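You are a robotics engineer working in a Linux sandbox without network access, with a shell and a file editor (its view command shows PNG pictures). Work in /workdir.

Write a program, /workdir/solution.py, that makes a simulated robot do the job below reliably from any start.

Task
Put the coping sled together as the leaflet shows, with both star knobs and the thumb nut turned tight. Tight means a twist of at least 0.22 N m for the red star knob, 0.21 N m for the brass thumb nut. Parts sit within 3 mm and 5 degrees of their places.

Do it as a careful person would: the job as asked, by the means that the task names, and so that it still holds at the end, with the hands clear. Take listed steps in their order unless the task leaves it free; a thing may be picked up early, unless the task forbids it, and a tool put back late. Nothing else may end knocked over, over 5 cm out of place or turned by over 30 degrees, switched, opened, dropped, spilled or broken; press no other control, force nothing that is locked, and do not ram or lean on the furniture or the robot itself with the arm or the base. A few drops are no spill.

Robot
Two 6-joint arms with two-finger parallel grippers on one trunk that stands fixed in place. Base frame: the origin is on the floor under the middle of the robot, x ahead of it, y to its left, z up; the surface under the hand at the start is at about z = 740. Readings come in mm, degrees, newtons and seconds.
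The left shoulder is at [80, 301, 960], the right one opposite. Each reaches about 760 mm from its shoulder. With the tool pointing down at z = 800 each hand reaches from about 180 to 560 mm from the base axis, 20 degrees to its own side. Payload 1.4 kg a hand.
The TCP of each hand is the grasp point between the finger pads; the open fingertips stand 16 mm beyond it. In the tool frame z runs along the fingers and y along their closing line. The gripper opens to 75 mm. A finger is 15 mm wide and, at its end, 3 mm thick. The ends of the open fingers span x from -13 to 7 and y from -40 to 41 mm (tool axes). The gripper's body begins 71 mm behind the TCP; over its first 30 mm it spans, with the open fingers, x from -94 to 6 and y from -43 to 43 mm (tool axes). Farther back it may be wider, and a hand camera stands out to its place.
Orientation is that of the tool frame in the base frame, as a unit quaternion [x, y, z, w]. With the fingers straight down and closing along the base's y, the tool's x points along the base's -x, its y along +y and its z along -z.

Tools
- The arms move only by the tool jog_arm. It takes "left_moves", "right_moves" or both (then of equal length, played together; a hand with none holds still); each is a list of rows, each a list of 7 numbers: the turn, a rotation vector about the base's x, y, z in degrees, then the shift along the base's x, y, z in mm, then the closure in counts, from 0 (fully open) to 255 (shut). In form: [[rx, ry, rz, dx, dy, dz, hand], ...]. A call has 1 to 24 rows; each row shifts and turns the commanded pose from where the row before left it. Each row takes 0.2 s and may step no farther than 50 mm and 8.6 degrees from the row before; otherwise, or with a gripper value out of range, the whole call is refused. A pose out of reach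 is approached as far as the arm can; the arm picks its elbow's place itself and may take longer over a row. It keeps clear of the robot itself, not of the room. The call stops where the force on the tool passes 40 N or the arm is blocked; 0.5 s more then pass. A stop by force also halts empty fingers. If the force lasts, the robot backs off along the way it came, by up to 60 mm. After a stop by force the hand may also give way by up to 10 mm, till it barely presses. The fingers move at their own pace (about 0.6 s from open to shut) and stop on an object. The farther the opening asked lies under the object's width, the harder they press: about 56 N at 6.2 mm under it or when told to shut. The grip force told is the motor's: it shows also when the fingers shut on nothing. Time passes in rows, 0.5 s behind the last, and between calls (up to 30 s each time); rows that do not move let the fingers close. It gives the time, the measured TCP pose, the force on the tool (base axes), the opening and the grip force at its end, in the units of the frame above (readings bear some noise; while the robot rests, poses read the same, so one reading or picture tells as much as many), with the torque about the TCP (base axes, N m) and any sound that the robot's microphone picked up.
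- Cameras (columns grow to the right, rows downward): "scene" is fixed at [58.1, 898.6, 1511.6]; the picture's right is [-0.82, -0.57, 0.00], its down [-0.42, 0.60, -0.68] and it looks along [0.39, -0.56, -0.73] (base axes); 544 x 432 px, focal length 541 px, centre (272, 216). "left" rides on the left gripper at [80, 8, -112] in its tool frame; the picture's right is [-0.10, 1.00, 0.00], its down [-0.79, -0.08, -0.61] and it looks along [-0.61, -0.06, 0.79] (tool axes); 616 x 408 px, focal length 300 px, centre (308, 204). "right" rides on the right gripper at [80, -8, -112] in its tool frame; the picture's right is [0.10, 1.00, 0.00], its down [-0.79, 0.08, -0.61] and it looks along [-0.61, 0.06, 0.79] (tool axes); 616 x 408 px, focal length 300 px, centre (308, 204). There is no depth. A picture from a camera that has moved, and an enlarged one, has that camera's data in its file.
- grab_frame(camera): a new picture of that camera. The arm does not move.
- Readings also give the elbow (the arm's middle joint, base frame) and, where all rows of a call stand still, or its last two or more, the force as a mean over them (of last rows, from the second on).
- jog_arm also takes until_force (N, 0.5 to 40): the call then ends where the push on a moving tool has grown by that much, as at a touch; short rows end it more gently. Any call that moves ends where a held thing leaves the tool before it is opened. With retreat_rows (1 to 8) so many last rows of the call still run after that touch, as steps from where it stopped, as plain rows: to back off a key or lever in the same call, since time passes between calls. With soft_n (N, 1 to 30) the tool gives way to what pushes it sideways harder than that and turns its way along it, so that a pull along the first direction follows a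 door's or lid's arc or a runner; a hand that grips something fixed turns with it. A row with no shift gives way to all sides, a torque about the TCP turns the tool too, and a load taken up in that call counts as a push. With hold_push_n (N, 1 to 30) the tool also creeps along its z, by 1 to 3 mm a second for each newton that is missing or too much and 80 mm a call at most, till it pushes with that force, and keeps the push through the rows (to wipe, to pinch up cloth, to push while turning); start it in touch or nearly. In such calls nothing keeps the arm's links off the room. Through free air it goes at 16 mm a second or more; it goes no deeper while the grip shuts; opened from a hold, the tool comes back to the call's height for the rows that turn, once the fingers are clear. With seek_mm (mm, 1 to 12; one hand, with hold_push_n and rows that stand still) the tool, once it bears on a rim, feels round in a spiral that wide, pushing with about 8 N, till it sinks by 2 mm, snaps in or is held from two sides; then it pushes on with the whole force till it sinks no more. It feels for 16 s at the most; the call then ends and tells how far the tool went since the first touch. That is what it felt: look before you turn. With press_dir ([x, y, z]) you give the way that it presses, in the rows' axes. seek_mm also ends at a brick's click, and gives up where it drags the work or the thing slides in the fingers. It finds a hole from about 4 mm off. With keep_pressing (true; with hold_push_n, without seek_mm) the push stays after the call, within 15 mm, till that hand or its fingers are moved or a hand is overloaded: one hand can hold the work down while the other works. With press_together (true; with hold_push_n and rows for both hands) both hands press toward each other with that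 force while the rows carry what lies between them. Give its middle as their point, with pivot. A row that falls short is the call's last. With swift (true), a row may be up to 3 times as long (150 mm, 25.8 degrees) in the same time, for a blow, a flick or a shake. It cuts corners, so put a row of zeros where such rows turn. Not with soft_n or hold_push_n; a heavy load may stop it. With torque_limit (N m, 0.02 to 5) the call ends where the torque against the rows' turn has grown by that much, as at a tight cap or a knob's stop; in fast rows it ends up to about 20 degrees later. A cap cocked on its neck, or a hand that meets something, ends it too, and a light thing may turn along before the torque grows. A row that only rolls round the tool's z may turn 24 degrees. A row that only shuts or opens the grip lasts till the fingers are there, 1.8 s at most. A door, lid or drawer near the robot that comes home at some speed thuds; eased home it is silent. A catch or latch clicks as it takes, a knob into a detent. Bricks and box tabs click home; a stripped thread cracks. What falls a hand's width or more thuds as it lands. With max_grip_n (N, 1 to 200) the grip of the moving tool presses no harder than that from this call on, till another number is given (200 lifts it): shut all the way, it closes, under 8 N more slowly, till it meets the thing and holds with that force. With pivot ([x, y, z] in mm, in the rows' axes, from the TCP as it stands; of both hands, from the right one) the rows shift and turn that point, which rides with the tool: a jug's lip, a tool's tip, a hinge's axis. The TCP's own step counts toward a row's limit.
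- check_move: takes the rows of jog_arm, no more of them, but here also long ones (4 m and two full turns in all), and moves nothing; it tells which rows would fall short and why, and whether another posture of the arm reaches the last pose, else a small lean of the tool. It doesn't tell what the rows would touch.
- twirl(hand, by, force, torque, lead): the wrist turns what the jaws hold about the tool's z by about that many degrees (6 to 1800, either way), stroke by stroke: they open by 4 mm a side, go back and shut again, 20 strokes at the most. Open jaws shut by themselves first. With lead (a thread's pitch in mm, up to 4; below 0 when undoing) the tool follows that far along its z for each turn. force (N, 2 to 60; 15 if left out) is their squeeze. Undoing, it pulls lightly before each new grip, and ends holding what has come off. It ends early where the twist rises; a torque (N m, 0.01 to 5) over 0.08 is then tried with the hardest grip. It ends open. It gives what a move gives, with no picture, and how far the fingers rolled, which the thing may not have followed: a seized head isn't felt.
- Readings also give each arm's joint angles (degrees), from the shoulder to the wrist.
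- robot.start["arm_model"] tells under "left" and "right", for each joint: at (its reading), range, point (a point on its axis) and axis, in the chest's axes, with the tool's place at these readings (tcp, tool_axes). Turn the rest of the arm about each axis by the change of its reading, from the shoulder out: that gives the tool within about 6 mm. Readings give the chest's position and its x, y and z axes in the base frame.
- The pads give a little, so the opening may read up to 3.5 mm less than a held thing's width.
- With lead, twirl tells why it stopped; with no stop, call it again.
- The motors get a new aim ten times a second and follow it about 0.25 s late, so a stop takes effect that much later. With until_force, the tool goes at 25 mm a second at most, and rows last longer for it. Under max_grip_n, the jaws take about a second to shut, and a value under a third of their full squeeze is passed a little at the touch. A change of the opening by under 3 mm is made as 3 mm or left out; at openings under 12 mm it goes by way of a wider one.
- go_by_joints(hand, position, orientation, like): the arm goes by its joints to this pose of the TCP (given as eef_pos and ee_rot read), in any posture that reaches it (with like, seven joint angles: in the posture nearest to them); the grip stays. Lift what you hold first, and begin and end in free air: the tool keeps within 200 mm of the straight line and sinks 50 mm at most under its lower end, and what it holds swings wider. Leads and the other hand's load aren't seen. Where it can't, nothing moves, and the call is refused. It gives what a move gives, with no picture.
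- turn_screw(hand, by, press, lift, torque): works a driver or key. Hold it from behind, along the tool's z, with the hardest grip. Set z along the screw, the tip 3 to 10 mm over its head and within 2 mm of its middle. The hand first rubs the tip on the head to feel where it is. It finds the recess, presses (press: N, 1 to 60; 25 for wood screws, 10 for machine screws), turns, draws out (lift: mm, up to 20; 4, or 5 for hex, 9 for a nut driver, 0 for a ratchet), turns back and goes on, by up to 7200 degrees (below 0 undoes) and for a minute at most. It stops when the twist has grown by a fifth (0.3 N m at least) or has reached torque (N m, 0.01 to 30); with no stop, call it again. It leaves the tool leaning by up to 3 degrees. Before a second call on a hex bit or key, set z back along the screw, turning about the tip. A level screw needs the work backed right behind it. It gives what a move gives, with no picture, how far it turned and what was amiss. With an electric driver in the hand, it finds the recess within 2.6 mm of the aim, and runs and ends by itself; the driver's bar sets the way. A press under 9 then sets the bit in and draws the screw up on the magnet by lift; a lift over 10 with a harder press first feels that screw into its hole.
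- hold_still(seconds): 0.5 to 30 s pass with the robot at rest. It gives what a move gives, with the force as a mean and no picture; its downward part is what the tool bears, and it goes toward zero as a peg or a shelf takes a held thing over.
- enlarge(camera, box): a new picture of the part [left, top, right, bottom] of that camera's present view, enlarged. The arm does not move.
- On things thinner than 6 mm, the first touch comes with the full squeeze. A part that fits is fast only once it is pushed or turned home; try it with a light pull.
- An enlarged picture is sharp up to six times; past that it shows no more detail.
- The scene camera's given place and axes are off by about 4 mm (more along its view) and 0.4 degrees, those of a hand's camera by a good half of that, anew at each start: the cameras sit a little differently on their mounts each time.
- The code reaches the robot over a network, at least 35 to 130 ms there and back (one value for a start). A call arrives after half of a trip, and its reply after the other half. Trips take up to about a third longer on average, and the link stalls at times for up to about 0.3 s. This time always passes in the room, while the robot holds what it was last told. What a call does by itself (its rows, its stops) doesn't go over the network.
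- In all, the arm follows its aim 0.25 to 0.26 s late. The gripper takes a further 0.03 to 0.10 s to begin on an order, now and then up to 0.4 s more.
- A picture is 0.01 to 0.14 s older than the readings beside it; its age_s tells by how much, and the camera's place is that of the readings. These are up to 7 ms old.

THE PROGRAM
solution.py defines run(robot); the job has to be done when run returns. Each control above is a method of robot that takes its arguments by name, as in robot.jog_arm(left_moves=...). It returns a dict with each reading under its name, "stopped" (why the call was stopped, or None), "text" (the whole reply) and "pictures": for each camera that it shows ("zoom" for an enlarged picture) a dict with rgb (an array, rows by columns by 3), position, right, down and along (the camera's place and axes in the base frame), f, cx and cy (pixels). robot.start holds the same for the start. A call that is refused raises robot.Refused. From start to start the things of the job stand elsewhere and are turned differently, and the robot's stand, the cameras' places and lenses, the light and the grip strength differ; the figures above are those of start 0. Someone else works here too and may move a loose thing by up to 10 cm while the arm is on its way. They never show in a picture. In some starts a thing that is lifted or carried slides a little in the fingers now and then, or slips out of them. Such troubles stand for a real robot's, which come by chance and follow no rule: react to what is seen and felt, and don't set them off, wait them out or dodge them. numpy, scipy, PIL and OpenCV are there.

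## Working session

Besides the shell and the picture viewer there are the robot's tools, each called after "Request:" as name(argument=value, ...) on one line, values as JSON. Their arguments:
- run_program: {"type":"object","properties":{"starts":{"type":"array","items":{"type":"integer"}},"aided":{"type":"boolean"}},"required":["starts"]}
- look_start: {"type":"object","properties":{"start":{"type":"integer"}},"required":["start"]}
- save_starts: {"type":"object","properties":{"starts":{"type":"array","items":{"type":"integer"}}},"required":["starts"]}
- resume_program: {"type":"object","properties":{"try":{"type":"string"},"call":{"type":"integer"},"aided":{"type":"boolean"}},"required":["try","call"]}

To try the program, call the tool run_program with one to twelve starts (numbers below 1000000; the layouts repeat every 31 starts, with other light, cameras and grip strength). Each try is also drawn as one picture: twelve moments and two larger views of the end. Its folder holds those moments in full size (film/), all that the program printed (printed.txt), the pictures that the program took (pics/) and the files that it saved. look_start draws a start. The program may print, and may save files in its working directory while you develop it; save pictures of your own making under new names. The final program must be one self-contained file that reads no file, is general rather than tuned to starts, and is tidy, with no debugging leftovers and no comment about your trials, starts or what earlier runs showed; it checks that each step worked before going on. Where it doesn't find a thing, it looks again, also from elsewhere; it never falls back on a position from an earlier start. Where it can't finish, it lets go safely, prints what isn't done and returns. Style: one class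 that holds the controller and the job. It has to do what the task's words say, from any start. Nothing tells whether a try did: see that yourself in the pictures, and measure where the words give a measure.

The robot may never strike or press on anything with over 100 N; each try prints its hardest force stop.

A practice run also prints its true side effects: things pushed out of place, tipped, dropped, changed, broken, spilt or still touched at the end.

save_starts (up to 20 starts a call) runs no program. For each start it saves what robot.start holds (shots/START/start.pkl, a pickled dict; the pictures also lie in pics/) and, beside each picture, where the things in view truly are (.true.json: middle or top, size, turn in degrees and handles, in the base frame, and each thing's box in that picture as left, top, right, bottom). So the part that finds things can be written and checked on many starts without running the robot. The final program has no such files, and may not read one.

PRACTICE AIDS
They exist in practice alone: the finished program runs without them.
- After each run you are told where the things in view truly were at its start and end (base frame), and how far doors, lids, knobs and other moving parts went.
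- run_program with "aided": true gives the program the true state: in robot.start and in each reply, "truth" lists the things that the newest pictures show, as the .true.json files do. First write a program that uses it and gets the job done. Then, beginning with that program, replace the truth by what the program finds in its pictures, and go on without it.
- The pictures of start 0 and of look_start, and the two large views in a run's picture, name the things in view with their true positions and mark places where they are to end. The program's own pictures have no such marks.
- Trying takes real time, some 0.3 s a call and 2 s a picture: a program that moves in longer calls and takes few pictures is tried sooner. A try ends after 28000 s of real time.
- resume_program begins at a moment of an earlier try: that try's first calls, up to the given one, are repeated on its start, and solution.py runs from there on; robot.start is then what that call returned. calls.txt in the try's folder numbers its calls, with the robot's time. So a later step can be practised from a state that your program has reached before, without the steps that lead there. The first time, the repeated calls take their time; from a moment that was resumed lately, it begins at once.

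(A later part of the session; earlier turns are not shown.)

```bash
cd /workdir; cat src/c_vis.py src/n_sight.py
```

```text
# ---------------------------------------------------------------- pictures

EDGE_SWELL = 0.15
CELL = 5.0
GRID = np.stack(np.meshgrid(np.arange(130, 950, CELL), np.arange(-620, 820, CELL), [TABLE], indexing="ij"), -1)[:, :, 0]


def read_picture(picture):
    axes = np.array([picture["right"], picture["down"], picture["along"]], float).T
    pose = shift(picture["position"])
    pose[:3, :3] = Rotation.from_matrix(axes).as_matrix()
    raw = np.asarray(picture["rgb"], np.float32)
    return Record(raw=raw, pose=pose, f=picture["f"], centre=np.array([picture["cx"], picture["cy"]]),
                  size=np.array(raw.shape[1::-1]))


def project(view, points):
    """Pixels of points given in the camera's frame."""
    return points[..., :2] / np.maximum(points[..., 2:], 1.0) * view.f + view.centre


def on_plane(view, camera, pixels, height):
    """Where the rays through pixels meet a level plane above the table; far away if they do not."""
    rays = np.c_[(pixels - view.centre) / view.f, np.ones(len(pixels))] @ camera[:3, :3].T
    return camera[:3, 3] + rays * (TABLE + height - camera[2, 3]) / np.minimum(rays[:, 2:], -1e-3)


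def in_frame(view, pixels, margin=0.0):
    return ((pixels > margin) & (pixels < view.size - margin)).all(-1)


def sample(image, pixels):
    """Bilinear values at a two-dimensional array of pixels."""
    return cv2.remap(image, (pixels - 0.5).astype(np.float32), None, cv2.INTER_LINEAR,
                     borderMode=cv2.BORDER_REPLICATE)


def hidden(points, eye, solids, grow):
    """Which points lie behind one of the solids, as seen from the eye."""
    result = np.zeros(len(points), bool)
    for body in solids:
        normals, offsets = body.planes[:, :3], body.planes[:, 3] - grow
        start = normals @ eye + offsets
        rate = (points - eye) @ normals.T
        with np.errstate(divide="ignore", invalid="ignore"):
            cross = -start / rate
        enter = np.where(rate < 0, cross, 0).max(1)
        leave = np.where(rate > 0, cross, 1).min(1).clip(max=1)
        result |= enter < leave
    return result


def contour(shape, pose, blockers=()):
    """Visible edge points of a shape, with outward normals and groups; pose and blockers in the camera's frame."""
    eye = inv(pose)[:3, 3]
    e = shape.edges
    ray = unit(eye - e[:, :3])
    facing = np.c_[(ray * e[:, 6:9]).sum(1), (ray * e[:, 9:12]).sum(1)]
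    is_rim = np.isin(e[:, 12], (FACE, HOLE))
    grazed = (e[:, 12] == WALL) & ((facing > 0) & (facing < 0.16)).any(1)
    keep = np.where(is_rim, facing[:, 0] > 0, grazed | (facing.prod(1) < 0))
    normal = unit(np.cross(e[:, 3:6], ray))
    normal *= np.where((normal * (e[:, 9:12] + e[:, 6:9] * ~is_rim[:, None])).sum(1) < 0, -1, 1)[:, None]
    points, normals, groups = [e[keep, :3]], [normal[keep]], [np.where((e[:, 12] == WALL) & ~grazed, OUTLINE, e[:, 12])[keep]]
    r = shape.rings
    towards = eye[:2] - r[:, :2]
    cosine = (r[:, 3] * r[:, 4] + (r[:, 2] - eye[2]) * r[:, 5]) / (r[:, 4] * norm(towards, axis=1) + 1e-9)
    r, towards, cosine = (a[np.abs(cosine) < 1] for a in (r, towards, cosine))
    for sign in (1, -1):
        a = np.arctan2(towards[:, 1], towards[:, 0]) + sign * np.arccos(cosine)
        radial = np.c_[np.cos(a), np.sin(a)]
        points.append(np.c_[r[:, :2] + r[:, 3:4] * radial, r[:, 2]])
        normals.append(np.c_[r[:, 4:5] * radial, r[:, 5]])
        groups.append(r[:, 6])
    points, normals, groups = np.vstack(points), np.vstack(normals), np.concatenate(groups).astype(int)
    beside = points + 0.3 * normals * (groups != HOLE)[:, None]
    keep = ~hidden(beside + (beside - eye) * (groups == OUTLINE)[:, None], eye, shape.solids, -0.1)
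    keep[keep] = ~hidden(apply(pose, points[keep]), np.zeros(3), blockers, 1.5)
    return points[keep], normals[keep], groups[keep]


def wood_colour(views):
    """The table's colour in one camera's views."""
    rgb = np.vstack([view.raw[::4, ::4].reshape(-1, 3) for view in views]) + 1
    warm, yellow = rgb[:, 0] / rgb[:, 1], rgb[:, 1] / rgb[:, 2]
    bright = rgb[:, 1] > 0.6 * np.percentile(rgb[:, 1], 90)
    return np.median(rgb[bright & (warm > 0.97) & (warm < 1.35) & (yellow > 1.12) & (yellow < 1.55)], axis=0)


def hues(rgb):
    """The redness, the yellowness and the brightness of colours given as shares of the table's colour."""
    logs = np.log(rgb + 0.04)
    return np.stack([logs[..., 0] - logs[..., 1], logs[..., 1] - logs[..., 2], logs.max(-1)], -1)


def colour_mask(names, rgb):
    """Which colours belong to one of some classes."""
    values, limits = hues(rgb), [np.array(COLOURS[name]).T for name in names.split()]
    return np.any([((values > low) & (values < high)).all(-1) for low, high in limits], axis=0)


def belonging(profiles, colour):
    """For colours sampled from inside a body to outside it: how likely each is the body's own."""
    size, half = (32, 32, 16), profiles.shape[1] // 2
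    cells = (hues(profiles) / (0.06, 0.08, 0.27) + (14, 14, 12)).astype(int)
    cells = np.ravel_multi_index(np.moveaxis(cells, -1, 0), size, mode="clip")
    named = colour_mask(colour, profiles)
    own, other = (ndimage.gaussian_filter(np.bincount(cells[:, side].ravel(), weights[:, side].ravel(),
                                                      np.prod(size)).reshape(size), 0.7).ravel()[cells]
                  for side, weights in ((slice(half - 1), 0.4 + named), (slice(half + 2, None), 1.2 - named)))
    return (own + 0.01) / (own + other + 0.02)


def find_edges(view, pixels, outward, reach, colour, outline):
    """Along each normal: the offset of the likeliest edge, and how far to trust it."""
    step = max(0.5, reach / 12)
    offsets = np.arange(-int(reach / step) - 5, int(reach / step) + 6) * step
    image = cv2.GaussianBlur(view.image, (0, 0), max(0.6, 0.8 * step))
    across = pixels[:, None] + offsets[None, :, None] * outward[:, None]
    sideways = outward[:, None, ::-1] * (1.2, -1.2)
    profile = sum(sample(image, across + k * sideways) for k in (-1, 0, 1)) / 3
    slope = norm(profile[:, 2:] - profile[:, :-2], axis=2) / (2 * step)
    low, middle, high = slope[:, 3:-5], slope[:, 4:-4], slope[:, 5:-3]
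    trust = np.minimum(middle * max(step, 1) / (0.02 + 0.05 * profile[:, 5:-5].mean(2)), 1)
    if outline.any():
        own = belonging(profile[outline], colour)
        trust[outline] *= np.clip(0.8 * (own[:, :-10] + own[:, 2:-8] - own[:, 8:-2] - own[:, 10:]), 0.04, 1)
    score = trust * middle ** 0.5 * ((middle >= low) & (middle >= high)) * np.exp(-(offsets[5:-5] / reach) ** 2)
    best = np.arange(len(pixels)), score.argmax(1)
    peak = 0.5 * (low[best] - high[best]) / np.minimum(low[best] - 2 * middle[best] + high[best], -1e-6)
    return offsets[5:-5][best[1]] + step * peak.clip(-1, 1), trust[best] * (score[best] > 0)


def match_edges(shape, colour, views, pose, blockers, reach):
    """For a shape's edge points: the point, the plane of sight that it should lie in, trust, noise, group."""
    points, normals, groups = contour(shape, pose, blockers)
    seen, matches = apply(pose, points), [np.zeros((0, 9))]
    for view in views:
        pixels = project(view, seen)
        keep = in_frame(view, pixels, 3) & (seen[:, 2] > 20) & ((groups <= FACE) | (reach < 2.5))
        if keep.any():
            scale = view.f / np.median(seen[keep, 2])
            outward, outline = unit((normals[keep] @ pose[:3, :3].T)[:, :2]), groups[keep] <= FACE
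            offset, trust = find_edges(view, pixels[keep], outward, max(2.0, reach * scale), colour, outline)
            edge = (pixels[keep] + offset[:, None] * outward - view.centre) / view.f
            noise = np.full(len(trust), np.hypot(0.35 / scale, reach / 7))
            matches.append(np.c_[points[keep], unit(np.c_[outward, -(outward * edge).sum(1)]), trust, noise, groups[keep]])
    return np.vstack(matches)


def fit(shape, colour, views, prior, spread, blockers=(), reach=6.0, start=None, riders=()):
    """Fits a shape's edges to views from one camera place, with a Gaussian prior on its pose in that camera.

    Riders are parts seated on it, whose edges count too. Gives the pose, its covariance, how many points of the
    outline agree with it, their share of the whole outline and their share of the edges that face along x.
    """
    pose, firmness = prior if start is None else start, inv(block_diag(spread, np.eye(5) * EDGE_SWELL ** 2))
    for reach in [*np.geomspace(reach, 1.0, int(np.log(reach) / 0.45) + 2), 0.8]:
        solids = {rider: moved(rider.kind.shape.solids, pose @ rider.seat) for rider in riders}
        matches = [match_edges(shape, colour, views, pose, sum(solids.values(), list(blockers)), reach)]
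        for rider in riders:
            if rider.kind.span:
                others = sum((solids[other] for other in riders if other is not rider), list(blockers))
                m = match_edges(rider.kind.shape, rider.kind.rim, views, pose @ rider.seat, others, max(reach, 1.5))
                matches.append(np.c_[apply(rider.seat, m[:, :3]), m[:, 3:6], m[:, 6], np.hypot(m[:, 7], 0.5), m[:, 8]])
        points, planes, (trust, noise, groups) = (m := np.vstack(matches))[:, :3], m[:, 3:6], m[:, 6:].T
        outline, swells, swell = 1.0 * (groups <= FACE), np.eye(5)[groups.astype(int)], np.zeros(5)
        for _ in range(3):
            miss = (apply(pose, points) * planes).sum(1) + swells @ swell
            local = planes @ pose[:3, :3]
            rates = np.c_[np.radians(np.cross(points, local)), local, swells]
            weight = trust / (1 + (miss / noise) ** 2 / 2) / (2 * noise) ** 2
            information = rates.T * weight @ rates + firmness
            pull = rates.T @ (weight * miss) + firmness @ np.r_[to_vector(inv(prior) @ pose), swell]
            step = -np.linalg.solve(information, pull)
            pose, swell = pose @ from_vector(step[:6]), swell + step[6:]
        agreeing = (np.abs(miss) < 2.5 * noise + 0.35 * (groups == FACE)) * (trust > 0.4)
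        count, lengthwise = agreeing @ outline, local[:, 0] ** 2
        share, ends = count / max(outline.sum(), 1), agreeing @ lengthwise / max(lengthwise.sum(), 1)
    return Record(pose=pose, spread=inv(information)[:6, :6], swell=swell, count=count, share=share, ends=ends)


def fit_part(kind, view, prior, spread, blockers, reach):
    """Fits a part; until nearly all of its edges agree, it is tried again from poses round the expected one."""
    best = first = fit(kind.shape, kind.rim, [view], prior, spread, blockers, reach)
    nearer = shift(-7 * unit(prior[:3, 3]))
    if kind.span:
        starts = [depth @ prior @ shift(slide, 0) for slide in (0, 5, -5, 12, -12, 20, -20)
                  for depth in (np.eye(4), nearer, inv(nearer))][1:]
    else:
        starts = [shift(step) @ prior for step in ring(4, 0, 4)]
    for start in starts:
        if first.share > 0.25 and best.share + best.ends < 1.85:
            found = fit(kind.shape, kind.rim, [view], prior, spread, blockers, 4, start)
            best = found if found.share + found.ends > best.share + best.ends + 0.04 else best
    best.share = min(best.share, best.ends + 0.3)
    return best


def fit_lying(kind, view, prior, spread, blockers, reach):
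    """Fits a loose part; the guard may lie either way round."""
    found = fit_part(kind, view, prior, spread, blockers, reach)
    if kind is GUARD and found.share + found.ends < 1.85:
        other = fit_part(kind, view, prior @ shift(0, 3.5) @ turn("z", 180), spread, blockers, reach)
        return other if other.share + other.ends > found.share + found.ends + 0.1 else found
    return found


def silhouette(view, bodies, grow=0):
    """The pixels that convex bodies cover, each given by its corners in the camera's frame."""
    mask = np.zeros(view.size[::-1], np.uint8)
    for points in bodies:
        points = points[points[:, 2] > 5]
        if len(points) > 2:
            corners = cv2.convexHull(((project(view, points).clip(-4000, 4000) - 0.5) * 8).astype(np.int32))
            cv2.fillConvexPoly(mask, corners, 1, shift=3)
    return cv2.dilate(mask, np.ones((2 * grow + 1,) * 2, np.uint8)) > 0


def plan_view(view, camera, mask, height):
    """A mask's values over the grid of the table, at a height; 0 where the view does not show the cell."""
    seen = apply(inv(camera), GRID + (0, 0, height))
    pixels = project(view, seen)
    values = sample(np.where(view.hand, 0, mask).astype(np.float32), pixels)
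    return values * (in_frame(view, pixels) & (seen[..., 2] > 20))


def match_rectangle(inner, outer, half_size, depth, yaws):
    """The score and the pose of the rectangle with the most of one plan inside its edge and of another outside."""
    reach = int(norm(half_size) / CELL) + 7
    cells = np.mgrid[-reach:reach + 1, -reach:reach + 1].transpose(1, 2, 0) * CELL
    best = (-1, None)
    for yaw in yaws:
        beyond = (np.abs(cells @ turn("z", yaw)[:2, :2]) - half_size).max(2)
        inside, around = (((beyond >= low) & (beyond < high)).astype(np.float32) for low, high in ((-depth, 0), (0, 22)))
        score = np.sqrt(cv2.filter2D(inner, -1, inside / inside.sum(), borderType=0).clip(0)
                        * cv2.filter2D(outer, -1, around / around.sum(), borderType=0).clip(0))
        i, j = np.unravel_index(score.argmax(), score.shape)
        if score[i, j] > best[0]:
            best = score[i, j], on_table(*GRID[i, j, :2], yaw)
    return best


def match_base(view, camera, against=None):
    """Matches a green rectangle on wood; all else counts against its inside, or only one colour if that is named."""
    green, wood = (1.0 * colour_mask(name, view.image) for name in ("green", "wood"))
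    inner = green - (1 - green if against is None else colour_mask(against, view.image))
    return match_rectangle(plan_view(view, camera, inner, 10), plan_view(view, camera, wood - green, 10),
                           (125, 75), 75, range(0, 180, 5))


def wood_around(view, shape, pose):
    """The share of wood in the 5 mm round a shape whose pose in the camera is given."""
    bodies = [apply(pose, body.points) for body in shape.solids]
    around = silhouette(view, bodies, int(5 * view.f / pose[2, 3]) + 2) & ~silhouette(view, bodies, 2) & ~view.hand
    return colour_mask("woody", view.image[around]).mean() if around.any() else 0.0


def cropped(view, corner, size, scale):
    return Record(f=view.f * scale, centre=(view.centre - corner) * scale, size=np.ceil(size * scale).astype(int))


def match_blobs(view, camera, kind, rests):
    """Poses, each a turn of one of the resting poses, in which a kind of part would fill a patch of its colour."""
    mask = cv2.morphologyEx((colour_mask(kind.colour, view.image) & ~view.hand).astype(np.uint8), cv2.MORPH_CLOSE,
                            np.ones((3, 3)))
    mask = cv2.morphologyEx(mask, cv2.MORPH_OPEN, np.ones((3, 3)))
    count, labels, boxes, centres = cv2.connectedComponentsWithStats(mask)
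    matches = []
    for i in np.flatnonzero(boxes[1:, 4] > 40) + 1:
        point = on_plane(view, camera, centres[i:i + 1], kind.height / 2)[0]
        per_mm = view.f / apply(inv(camera), point)[2]
        if not 0.1 < boxes[i, 4] / per_mm ** 2 / kind.area < 2.2:
            continue
        corner = boxes[i, :2] + boxes[i, 2:4] / 2 - kind.radius * 1.7 * per_mm
        scale = 70 / (kind.radius * 3.4 * per_mm)
        crop = cropped(view, corner, np.full(2, 70 / scale), scale)
        pixels = np.dstack(np.meshgrid(*[np.arange(n) + 0.5 for n in crop.size]))
        source = pixels / scale + corner
        shown = in_frame(view, source) & (sample(view.hand.astype(np.float32), source) == 0)
        blob = (sample((labels == i).astype(np.float32), source) > 0.5) & shown
        best = (0.45, None)
        for rest, period in rests:
            for yaw in np.arange(0, period or 1, 9):
                pose = on_table(*point[:2], yaw) @ rest
                for _ in range(3):
                    cover = silhouette(crop, [apply(inv(camera) @ pose, body.points) for body in kind.shape.solids])
                    seen = cover & shown
                    if not (seen & blob).any():
                        break
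                    overlap = (seen & blob).sum() / (seen | blob).sum() * min(1, 1.6 * seen.sum() / cover.sum())
                    best = max(best, (overlap, pose), key=lambda match: match[0])
                    ends = on_plane(crop, camera, np.array([pixels[seen].mean(0), pixels[blob].mean(0)]), kind.height / 2)
                    pose = shift(ends[1] - ends[0]) @ pose
        if best[1] is not None:
            matches.append(best)
    return matches

    # ------------------------------------------------------------ sight

    def look(self, arm, at=None, margin=8.0):
        """A picture from a hand's camera, enlarged round some points in that camera's frame if they are given."""
        if at is None:
            picture = self.robot.grab_frame(camera=arm.name)["pictures"][arm.name]
        else:
            lens = arm.lens
            pixels = project(lens, at).clip(0, lens.size)
            need = np.ptp(pixels, axis=0) + 2 * margin * lens.f / at[:, 2].mean()
            size = lens.size * np.clip((need / lens.size).max(), 0.2, 1)
            corner = ((pixels.min(0) + pixels.max(0) - size) / 2).clip(0, lens.size - size)
            box = [int(edge) for edge in (*corner, *(corner + size))]
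            picture = self.robot.enlarge(camera=arm.name, box=box)["pictures"]["zoom"]
        view = read_picture(picture)
        before, arm.q = arm.q, refine(arm.root, arm.q, view.pose @ inv(arm.told_mount), 0.3)
        view.arm, view.q, view.way, view.opening = arm, arm.q, arm.way, arm.width
        if np.abs(arm.q - before).max() > ASTRAY:
            self.take_over(arm)
        return self.develop(view)

    def develop(self, view):
        """Scales a view's colours by the table's and marks what the hand hides."""
        view.image = view.raw / view.arm.wood
        view.fingers = moved(hand_solids(view.opening), inv(view.arm.mount))
        view.hand = silhouette(view, [body.points for body in view.fingers], int(view.f / 90))
        return view

    def camera(self, view, state=None):
        return self.true_pose(view.arm, view.q, view.way, state) @ view.arm.mount

    def expect(self, view, pose=None):
        """A pose (or the base's) in a view's camera, how the state moves it there, and its covariance."""
        def seen(state):
            return inv(self.camera(view, state)) @ (on_table(*state[:3]) if pose is None else pose)

        expected = seen(self.state)
        rates = self.rates(view.arm, lambda state: to_vector(inv(expected) @ seen(state)))
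        joints = rates[:, view.arm.errors[:6]]
        return expected, rates, (rates @ self.covariance @ rates.T + joints @ joints.T * 0.1 ** 2
                                 + np.diag([0.2, 0.2, 0.2, 0.7, 0.7, 0.7]) ** 2)

    def blockers(self, view, but=()):
        """The solids of the hand and of the parts, in a view's camera."""
        to_camera, bodies = inv(self.camera(view)), list(view.fingers)
        for part in self.parts:
            if part not in but and (part is view.arm.held or part.pose is not None):
                pose = part.in_camera if part is view.arm.held else to_camera @ self.place_of(part)
                bodies += moved(part.kind.shape.solids, pose)
        return bodies

    def place_of(self, part):
        return self.base_pose() @ part.seat if part.mounted else part.pose

    def base_pose(self):
        return on_table(*self.state[:3])

    def fit_base(self, views, start=None):
        """Fits the base and corrects the state by it; gives its pose by this camera, or None."""
        expected, rates, spread = self.expect(views[0])
        reach = 12.0 if start is not None else np.clip(3 * np.sqrt(np.trace(spread[3:, 3:])), 4, 15)
        mounted = [part for part in self.parts if part.mounted]
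        found = fit(BASE, "green shade", views, expected, spread, self.blockers(views[0], mounted), reach, start, mounted)
        if found.share < 0.6 or found.count < 25:
            return None
        self.update(rates, to_vector(inv(expected) @ found.pose), spread, found.spread)
        return self.camera(views[0]) @ found.pose

    def measure_base(self, views, anywhere=False):
        """Fits the base where it was, else a little way off, else wherever the first view shows it."""
        found, covariance = self.fit_base(views), self.covariance.copy()
        if found is None:
            self.doubt_base(12, 6)
            found = self.fit_base(views)
        if found is None and anywhere:
            camera = self.camera(views[0])
            start = match_base(views[0], camera, "wood")[1]
            self.doubt_base(80, 30)
            found = self.fit_base(views, inv(camera) @ start @ turn("z", 180 * (abs(wrap(yaw_of(start) - self.state[2])) > 90)))
        if found is None:
            self.covariance = covariance
        return found

    def calibrate_mount(self, arm):
        """Finds where the camera sits from how the open fingers look."""
        view = self.look(arm, apply(inv(arm.told_mount), [(0, y, z) for y in (-45, 45) for z in (-15, 15)]))
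        found = fit(OPEN_FINGERS, "dark", [view], inv(arm.told_mount), np.diag([0.1, 0.1, 0.1, 3, 3, 3]) ** 2, (), 6)
        if found.share > 0.7:
            arm.mount = inv(found.pose)

    def find_base(self, views):
        """Finds the base in survey views, and with it the errors of both arms."""
        matches = sorted(((*match_base(view, self.camera(view)), view) for view in views), key=lambda m: -m[0])
        matches = [(inv(self.camera(view)) @ pose, view) for score, pose, view in matches if score > 0.3]
        if not matches:
            return False
        pose = self.camera(matches[0][1]) @ matches[0][0]
        self.state[:3] = *pose[:2, 3], yaw_of(pose)
        self.doubt_base(60, 10)
        used, covariance = [], self.covariance
        for start, view in matches:
            expected, _, spread = self.expect(view)
            start = start @ turn("z", 180 * (abs(yaw_of(inv(expected) @ start)) > 90))
            known = np.trace(spread[3:, 3:]) < 25
            if known or norm(gap(expected, start)[3:]) < 130:
                if self.fit_base([view], None if known else start) is not None:
                    used.append(view)
        if self.lettering(used, 180) > self.lettering(used, 0):
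            self.state[2] += 180
        self.covariance = covariance
        used = [view for view in used if self.fit_base([view]) is not None]
        return all(any(view.arm is arm for view in used) for arm in self.arms.values())

    def doubt_base(self, shifted, turned):
        """Allows for the base having moved by about so much."""
        self.covariance[:3, :3] += np.diag([shifted, shifted, turned]) ** 2

    def lettering(self, views, yaw):
        """How patchy the base looks where its name is printed, were it turned by that yaw."""
        values = []
        for view in views:
            pixels = project(view, apply(inv(self.camera(view)) @ self.base_pose() @ turn("z", yaw), LETTERING))
            shown = in_frame(view, pixels) & (sample(view.hand.astype(np.float32), pixels) == 0)
            steps = np.abs(np.diff(np.log(sample(view.image, pixels)[..., 0] + 0.04), axis=1))
            values += list(steps[shown[:, 1:] & shown[:, :-1]])
        return np.mean(values) if values else 0.0
```

```bash
cd /workdir; cat src/o_plan.py src/p_survey.py src/q_grasp.py
```

```text
    # ------------------------------------------------------------ room to move

    def furniture(self):
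        return np.vstack([apply(pose, points) for pose, points in self.fixtures.values()])

    def obstacles(self, but=(), fixed=True):
        """Points on everything that stands on the table, or on the parts alone."""
        clouds = [apply(self.base_pose(), BASE_SKIN)] * (self.base and fixed) + [self.furniture()] * fixed
        clouds += [apply(self.place_of(part), part.kind.skin) for part in self.parts
                   if part.pose is not None and part not in but]
        return np.vstack(clouds + [np.zeros((0, 3))])

    def clearance(self, arm, angles, opening, points, load=()):
        """How far the arm, and a load given as solids in the tool's frame, stay from some points."""
        frames = joint_frames(self.root(arm), angles)
        local = apply(inv(frames[-1]), points)
        room = distance(local[(np.abs(local - (0, 0, -70)) < 190).all(1)], [*hand_solids(opening), *WRIST, *load])
        tall = points[points[:, 2] > TABLE + 60]
        for a, b in ((frames[2][:3, 3], frames[3][:3, 3]), (frames[3][:3, 3], frames[4][:3, 3])):
            share = np.clip((tall - a) @ (b - a) / ((b - a) @ (b - a)), 0, 1)
            room = min(room, norm(tall - a - np.outer(share, b - a), axis=1).min(initial=200) - 55)
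        lowest = min(apply(frames[-1], body.points)[:, 2].min() for body in HOUSING + WRIST)
        return min(room, lowest - TABLE)

    def load_of(self, arm):
        return moved(arm.held.kind.shape.solids, arm.mount @ arm.held.in_camera) if arm.held else []

    def upright(self, arm, angles, rise, spare=4.0):
        """Joint angles along a straight rise of the tool, as far as the joints can follow it with an angle to spare.

        At the edge of the arm's reach the tool leans back a little as it rises.
        """
        frames, path, lean = joint_frames(self.root(arm), angles), [angles], 0.0
        spare, point = min(spare, self.room_in_joints(arm, angles) - 1), frames[-1][:3, 3]
        for dz in np.linspace(0, rise, int(rise / 12) + 2)[1:] if rise > 0 else ():
            for lean in np.minimum(lean + np.arange(0, 1.6, 0.5), 12):
                leaning = from_vector(np.r_[-lean * frames[1][:3, 1], point + (0, 0, dz)]) @ shift(-point)
                q = inverse(self.root(arm), leaning @ frames[-1])
                if q is not None and self.room_in_joints(arm, q) >= spare and q[2] >= min(angles[2], BENT):
                    path.append(q)
                    break
            else:
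                break
        return path

    def route(self, arm, goal):
        """The lowest way to some joint angles, up, across and down, that keeps clear of everything.

        Where the tool cannot rise straight up far enough, the shoulder lifts it on the way across.
        """
        here, points, load = self.angles(arm), self.obstacles(), self.load_of(arm)
        heights = [forward(self.root(arm), q)[2, 3] for q in (here, goal)]
        levels = [0, *(level for level in TABLE + np.arange(70, 271, 25) if level > min(heights))]
        best = (-np.inf, None)
        for level, lift in [*product(levels, [0]), *product([TABLE + 170], (8, 16, 24, 32))]:
            up, down = (self.upright(arm, q, level - z) for q, z in zip((here, goal), heights))
            bends = np.linspace(up[-1], down[-1], 6)[[1, 4]] - (0, lift, 0, 0, 0, 0)
            across = [up[-1], *(bends.clip(JOINT_LOW, JOINT_HIGH) if lift else ()), down[-1]]
            room = ROOM
            for q in subdivided(across, 2.5):
                lowest = min(apply(forward(self.root(arm), q), body.points)[:, 2].min() for body in FINGERS[1] + load)
                room = min(room, lowest - TABLE, self.clearance(arm, q, arm.width, points, load))
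                if room <= best[0]:
                    break
            if room > best[0] + 0.5:
                best = room, up[1:] + across[1:-1] + down[::-1]
            if room >= ROOM:
                break
        return best[1] if best[0] > 4 else None

    def travel(self, arm, goal):
        """Goes to some joint angles, if there are any, once the other arm is out of the way."""
        if goal is None or not all(other is arm or other.parked or self.park(other) for other in self.arms.values()):
            return False
        if arm.parked:
            self.take_over(arm)  # a stop of the other arm has reset this one's command too
        arm.parked = False
        return self.follow(arm, goal)

    def follow(self, arm, goal):
        for _ in range(3):
            path = self.route(arm, goal)
            if path is not None and self.drive(arm, path):
                return True
            self.rise(arm, 30)
        return False

    def rise(self, arm, height, pace=0.5):
        path = self.upright(arm, self.angles(arm), height, -2)
        return len(path) > 1 and self.drive(arm, path[1:], pace, free=False)

    def park(self, arm):
        side = SIDE[arm.name]
        arm.parked = self.follow(arm, inverse(self.root(arm), tool_pose([250, side * 480, 980], side * 40)))
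        return arm.parked

    # ------------------------------------------------------------ finding things

    def survey(self, stations):
        """Takes pictures of the table from stations given as swing, reach, height, yaw and tilt."""
        views = []
        for arm in sorted(self.arms.values(), key=lambda arm: arm.parked):
            side = SIDE[arm.name]
            self.fingers(arm, 75)
            for swing, reach, height, yaw, tilt in stations:
                point = apply(arm.root @ turn("z", side * swing), (reach, 0, 0))
                goal = self.solve(arm, tool_pose((*point[:2], TABLE + height), side * yaw, tilt))
                if goal is not None and self.travel(arm, goal):
                    views.append(self.look(arm))
                    if arm.mount is arm.told_mount:
                        self.calibrate_mount(arm)
        return views

    def viewpoints(self, point, away):
        """Arms and joint angles, the easiest first, from which a camera has a point in free view that far away."""
        points, found = self.obstacles(), []
        for arm in [arm for arm in self.arms.values() if arm.held] or self.arms.values():
            for yaw, tilt in product(range(0, 360, 20), (5, 20, 35)):
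                pose = tool_pose(point, yaw, tilt) @ shift(-apply(arm.mount, (0, -0.3 * away, 0.95 * away)))
                cost = TILTS[5] * tilt / 30 + 2 * arm.parked + self.effort(arm, pose, pose, 75, points, 8)
                if cost < np.inf and self.clearance(arm, self.solve(arm, pose), 75, points) > 15:
                    found.append(Record(cost=cost, arm=arm, yaw=yaw, angles=self.solve(arm, pose)))
        chosen = []
        for candidate in sorted(found, key=lambda candidate: candidate.cost):
            if all(abs(wrap(candidate.yaw - other.yaw)) > 45 for other in chosen):
                chosen.append(candidate)
        return chosen

    def views_of(self, point, away):
        """Pictures of a point from one side after another, by the hand that holds something if there is one."""
        for viewpoint in self.viewpoints(point, away)[:4]:
            if not viewpoint.arm.held:
                viewpoint.arm.closure = 0
            if self.travel(viewpoint.arm, viewpoint.angles):
                yield self.look(viewpoint.arm)

    def search_base(self):
        """Looks for the base round the place where it was; tells whether it was found."""
        return any(self.measure_base([view], anywhere=True) is not None
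                   for view in self.views_of(self.base_pose()[:3, 3], 340))

    def search(self, part):
        """Looks for a part round the place where it was, from several sides; tells whether it was found."""
        if not any(part in self.notice(view) for view in self.views_of(part.pose[:3, 3], 290)):
            part.pose = None
        return part.pose is not None

    def map_table(self, views):
        """Finds the table's top and the leaflet that stands on it."""
        wood, white = (np.max([plan_view(view, self.camera(view), colour_mask(name, view.image), 0) for view in views], 0)
                       for name in ("wood", "white"))
        score, pose = match_rectangle(white * (1 - wood), wood, (210, 96), 25, range(-178, 0, 2))
        if score > 0.3:
            self.fixtures["leaflet"] = pose @ shift(0, -96, 0), LEAFLET_SKIN
        labels, _ = ndimage.label(ndimage.binary_opening(wood > 0.5, iterations=2))
        top = labels == np.bincount(labels[labels > 0]).argmax()
        self.table = ConvexHull(GRID[top][:, :2]).equations

    def inside_table(self, points):
        """How far some points stay from the table's edge."""
        return -(np.atleast_2d(points)[:, :2] @ self.table[:, :2].T + self.table[:, 2]).max()

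    def sightings(self, view, kinds=KINDS):
        """The loose parts that a view seems to show, each with a measure of how sure that is."""
        camera, seen = self.camera(view), []
        built = [apply(inv(camera) @ self.place_of(part), body.points)
                 for part in self.parts if part.mounted for body in part.kind.shape.solids]
        view.hand = view.hand | silhouette(view, built, 5)
        for kind in kinds:
            for overlap, pose in match_blobs(view, camera, kind, [(shift(0, 0, PEG_HEIGHT * (kind is WASHER)), kind.period)]):
                beyond_base = (np.abs(apply(inv(self.base_pose()), pose[:3, 3])[:2]) - (125, 75)).max()
                steep = unit(camera[:3, 3] - pose[:3, 3])[2] > 0.3
                if not steep or beyond_base < 0 or self.inside_table(pose[:3, 3]) < 0 or self.behind_leaflet(pose[:3, 3]):
                    continue
                spread = np.diag([1, 1, 8 if kind.period else 0.5, 5, 5, 3]) ** 2
                found = fit_lying(kind, view, inv(camera) @ pose, spread, view.fingers, 5)
                sure = overlap * found.share * wood_around(view, kind.shape, found.pose)
                if sure > 0.15:
                    seen.append(Record(kind=kind, pose=levelled(camera @ found.pose), level=pose[2, 3] - TABLE, sure=sure,
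                                       weight=(sure / found.pose[2, 3]) ** 2))
        return seen

    def behind_leaflet(self, point):
        if "leaflet" not in self.fixtures:
            return False
        x, y, _ = apply(inv(self.fixtures["leaflet"][0]), point)
        return abs(x) < 210 and y > 0

    def find_parts(self, views):
        """Gives each loose part the place where most views show one of its kind."""
        seen = sorted((s for view in views for s in self.sightings(view)), key=lambda s: -s.weight)
        groups = []
        for s in seen:
            group = next((g for g in groups if g[0].kind is s.kind and apart(g[0].pose, s.pose) < 28), None)
            groups.append([s]) if group is None else group.append(s)
        loose = [part for part in self.parts if not part.mounted]
        for part in loose:
            part.pose = None
        for group in sorted(groups, key=lambda g: -sum(s.sure ** 2 for s in g)):
            kind, pose = group[0].kind, group[0].pose.copy()
            pose[:3, 3] = np.average([s.pose[:3, 3] for s in group], 0, [s.weight for s in group])
            part = next((part for part in loose if part.kind is kind and part.pose is None), None)
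            others = self.obstacles(fixed=False)
            if part and distance(others, moved(kind.shape.solids, pose)) > -2:
                part.pose, part.level = pose, group[0].level

    def find_board(self):
        """The peg board lies under the two washers."""
        poses = [part.pose for part in self.parts if part.kind is WASHER and part.pose is not None]
        if "board" not in self.fixtures and len(poses) == 2 and abs(apart(*poses) - 60) < 15:
            a, b = (pose[:2, 3] for pose in poses)
            self.fixtures["board"] = on_table(*(a + b) / 2, np.degrees(np.arctan2(*(b - a)[::-1]))), BOARD_SKIN

    # ------------------------------------------------------------ choosing grasps

    def effort(self, arm, pose, start, opening, points, bound=np.inf):
        """How awkward it is to come straight to a tool pose from a start; infinite if that is over a bound."""
        path, joints, room = [], np.inf, np.inf
        for step in np.linspace(0, start[:3, 3] - pose[:3, 3], 4):
            path.append(self.solve(arm, shift(step) @ pose))
            joints = min(joints, 0 if path[-1] is None else self.room_in_joints(arm, path[-1]))
            if joints < 3 or 25 / joints > bound:
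                return np.inf
        for angles in path:
            room = min(room, self.clearance(arm, angles, opening, points))
            if room < 2 or 25 / joints + 15 / room > bound:
                return np.inf
        straight = max(BENT + 10 - min(angles[2] for angles in path), 0)
        failures = sum(norm(gap(failed, pose) / FAILED_NEAR) < 1 for failed in self.failed)
        return 25 / joints + 15 / room + straight / 3 + 5 * failures

    def options(self, kind, pose, points, rise=None, skews=(0,)):
        """For each arm and each way to hold a part at a pose: the least cost, and the heading and skew that have it.

        With a rise the pose is a seat, to which the part comes straight down from that height.
        """
        points = points[(points[:, 2] > pose[2, 3] + 1) & (norm(points[:, :2] - pose[:2, 3], axis=1) < 420)]
        with_own = np.vstack([points, apply(pose, kind.skin)])
        step = 180 if kind.period > 100 else 36 if kind is KNOB and not rise else 15
        tilts = TILTS if rise else {**TILTS, **STRETCHES}
        best = {}
        for (arm, span), tilt in product(zip(self.arms.values(), self.spans(pose[:3, 3])), tilts):
            if span > 790 or tips_at(kind, tilt) > max(kind.height - 5.5, kind.tips):
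                continue
            for skew, heading in product(skews, np.arange(0, 360, step) + 90 * (kind is KNOB)):
                key = arm.name, tilt, heading * (kind.period == 360)
                cost = tilts[tilt] + (strain(span) if rise else 2 * (skew != 0) + abs(skew) / 10)
                bound, tool = best.get(key, (32,))[0], pose @ swung(kind, heading, skew) @ grasp_on(kind, heading, tilt)
                start = shift(0, 0, rise) @ tool if rise else hover_over(kind, tool)
                if cost < bound and (not skew or distance(points, moved(kind.shape.solids, pose @ swung(kind, heading, skew))) > 0):
                    cost += self.effort(arm, tool, start, opening_for(kind, skew), with_own if skew else points, bound - cost)
                    if cost < bound:
                        best[key] = cost, heading, skew
        return best

    def pick_options(self, part, points):
        skews = (0, 15, -15, 30, -30, 42, -42) if part.kind.period > 100 else (0, 12, -12) if part.kind is KNOB else (0,)
        return self.options(part.kind, part.pose, points, skews=skews)

    def seat_options(self, kind, seat, points, base):
        return self.options(kind, base @ seat, points, entries(seat)[0] + 25)

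    def spots(self, kind, points, wish):
        """Free places on the table for a part, in the order of a function of the place."""
        cells, near, found = GRID[::4, ::4].reshape(-1, 3), cKDTree(points[:, :2]), []
        for cell in cells[np.argsort(wish(cells))[:900]]:
            if all(norm(cell - pose[:3, 3]) > 45 for pose in found):
                for yaw in range(0, kind.period, 45) if kind.period > 100 else [0]:
                    outline = apply(on_table(*cell[:2], yaw), kind.skin[::5])
                    if self.inside_table(outline) > 20 and near.query(outline[:, :2])[0].min() > 24:
                        found.append(on_table(*cell[:2], yaw))
                        yield found[-1]

    def spans(self, points):
        """How far some points are from the left and from the right shoulder."""
        return np.array([norm(points[..., :2] - arm.root[:2, 3], axis=-1) for arm in self.arms.values()])

    def relay(self, part, place, starts, ends=None, avoid=(), without=()):
        """The cheapest carry from a place to a spot on the table, clear of some points, counting the next carry too."""
        points = self.obstacles([part, *without])
        hands = [list(SIDE).index(min(options, key=options.get)[0]) for options in (starts, ends) if options]
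        taken = np.vstack([points, apply(self.base_pose(), footprint(145, 95)), *avoid])
        best = cheapest([])

        def wish(cells):
            return np.abs(self.spans(cells)[hands] - 400).max(0) + 0.15 * norm(cells - place[:3, 3], axis=1)

        for count, spot in enumerate(self.spots(part.kind, taken, wish) if starts and ends != {} else ()):
            if count >= (12 if best.cost < 20 else 40 if best.cost < np.inf else 120):
                break
            there = self.options(part.kind, spot, points)
            way = link(starts, there, part, spot)
            way.cost += RELAY_COST * (1 + part.moves) + link(there, there if ends is None else ends, part, spot).cost
            best = cheapest([best, way])
        return best

    def plan(self, part, seat, without=()):
        """The next carry that brings a part to its seat: straight there, or to a spot where it is taken anew."""
        points = self.obstacles([part, *without])
        starts, ends = self.pick_options(part, points), self.seat_options(part.kind, seat, points, self.base_pose())
        best = link(starts, ends, part, self.base_pose() @ seat)
        best.seated = True
        if best.cost > RELAY_COST + 5:
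            best = cheapest([best, self.relay(part, part.pose, starts, ends, without=without)])
        return best

    def plan_aside(self, part, avoid=()):
        """The carry that takes a part out of the way."""
        starts = self.pick_options(part, self.obstacles([part]))
        return self.relay(part, part.pose, starts, avoid=[apply(part.pose, footprint(30, 30)), *avoid])

    def loose(self, kinds=KINDS):
        return [part for part in self.parts if part.pose is not None and not part.mounted and part.kind in kinds]

    def choose(self, kind, seat):
        """The best carry toward filling a seat; it may be one that clears a neighbour away first."""
        caught = [part for part in self.loose([kind]) if apart(part.pose, self.base_pose() @ seat) < 10]
        best = cheapest(self.plan(part, seat) for part in caught or self.loose([kind]))
        for part in caught or self.loose([kind]):
            places = part.pose, self.base_pose() @ seat
            others = sorted((other for other in self.loose() if other is not part),
                            key=lambda other: min(apart(other.pose, place) for place in places))
            for count in range(1, min(len(others), 5) + 1):
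                if best.cost < 12 + 4 * count:
                    break
                then = self.plan(part, seat, others[:count])
                if then.cost + 8 * count < best.cost:
                    needed = [apply(place, footprint(110, 110)) for place in (*places, then.target)]
                    way = self.plan_aside(others[count - 1], needed)
                    way.cost = then.cost + way.cost * count
                    best = cheapest([best, way])
                    break
        return best if best.cost < np.inf else None
```

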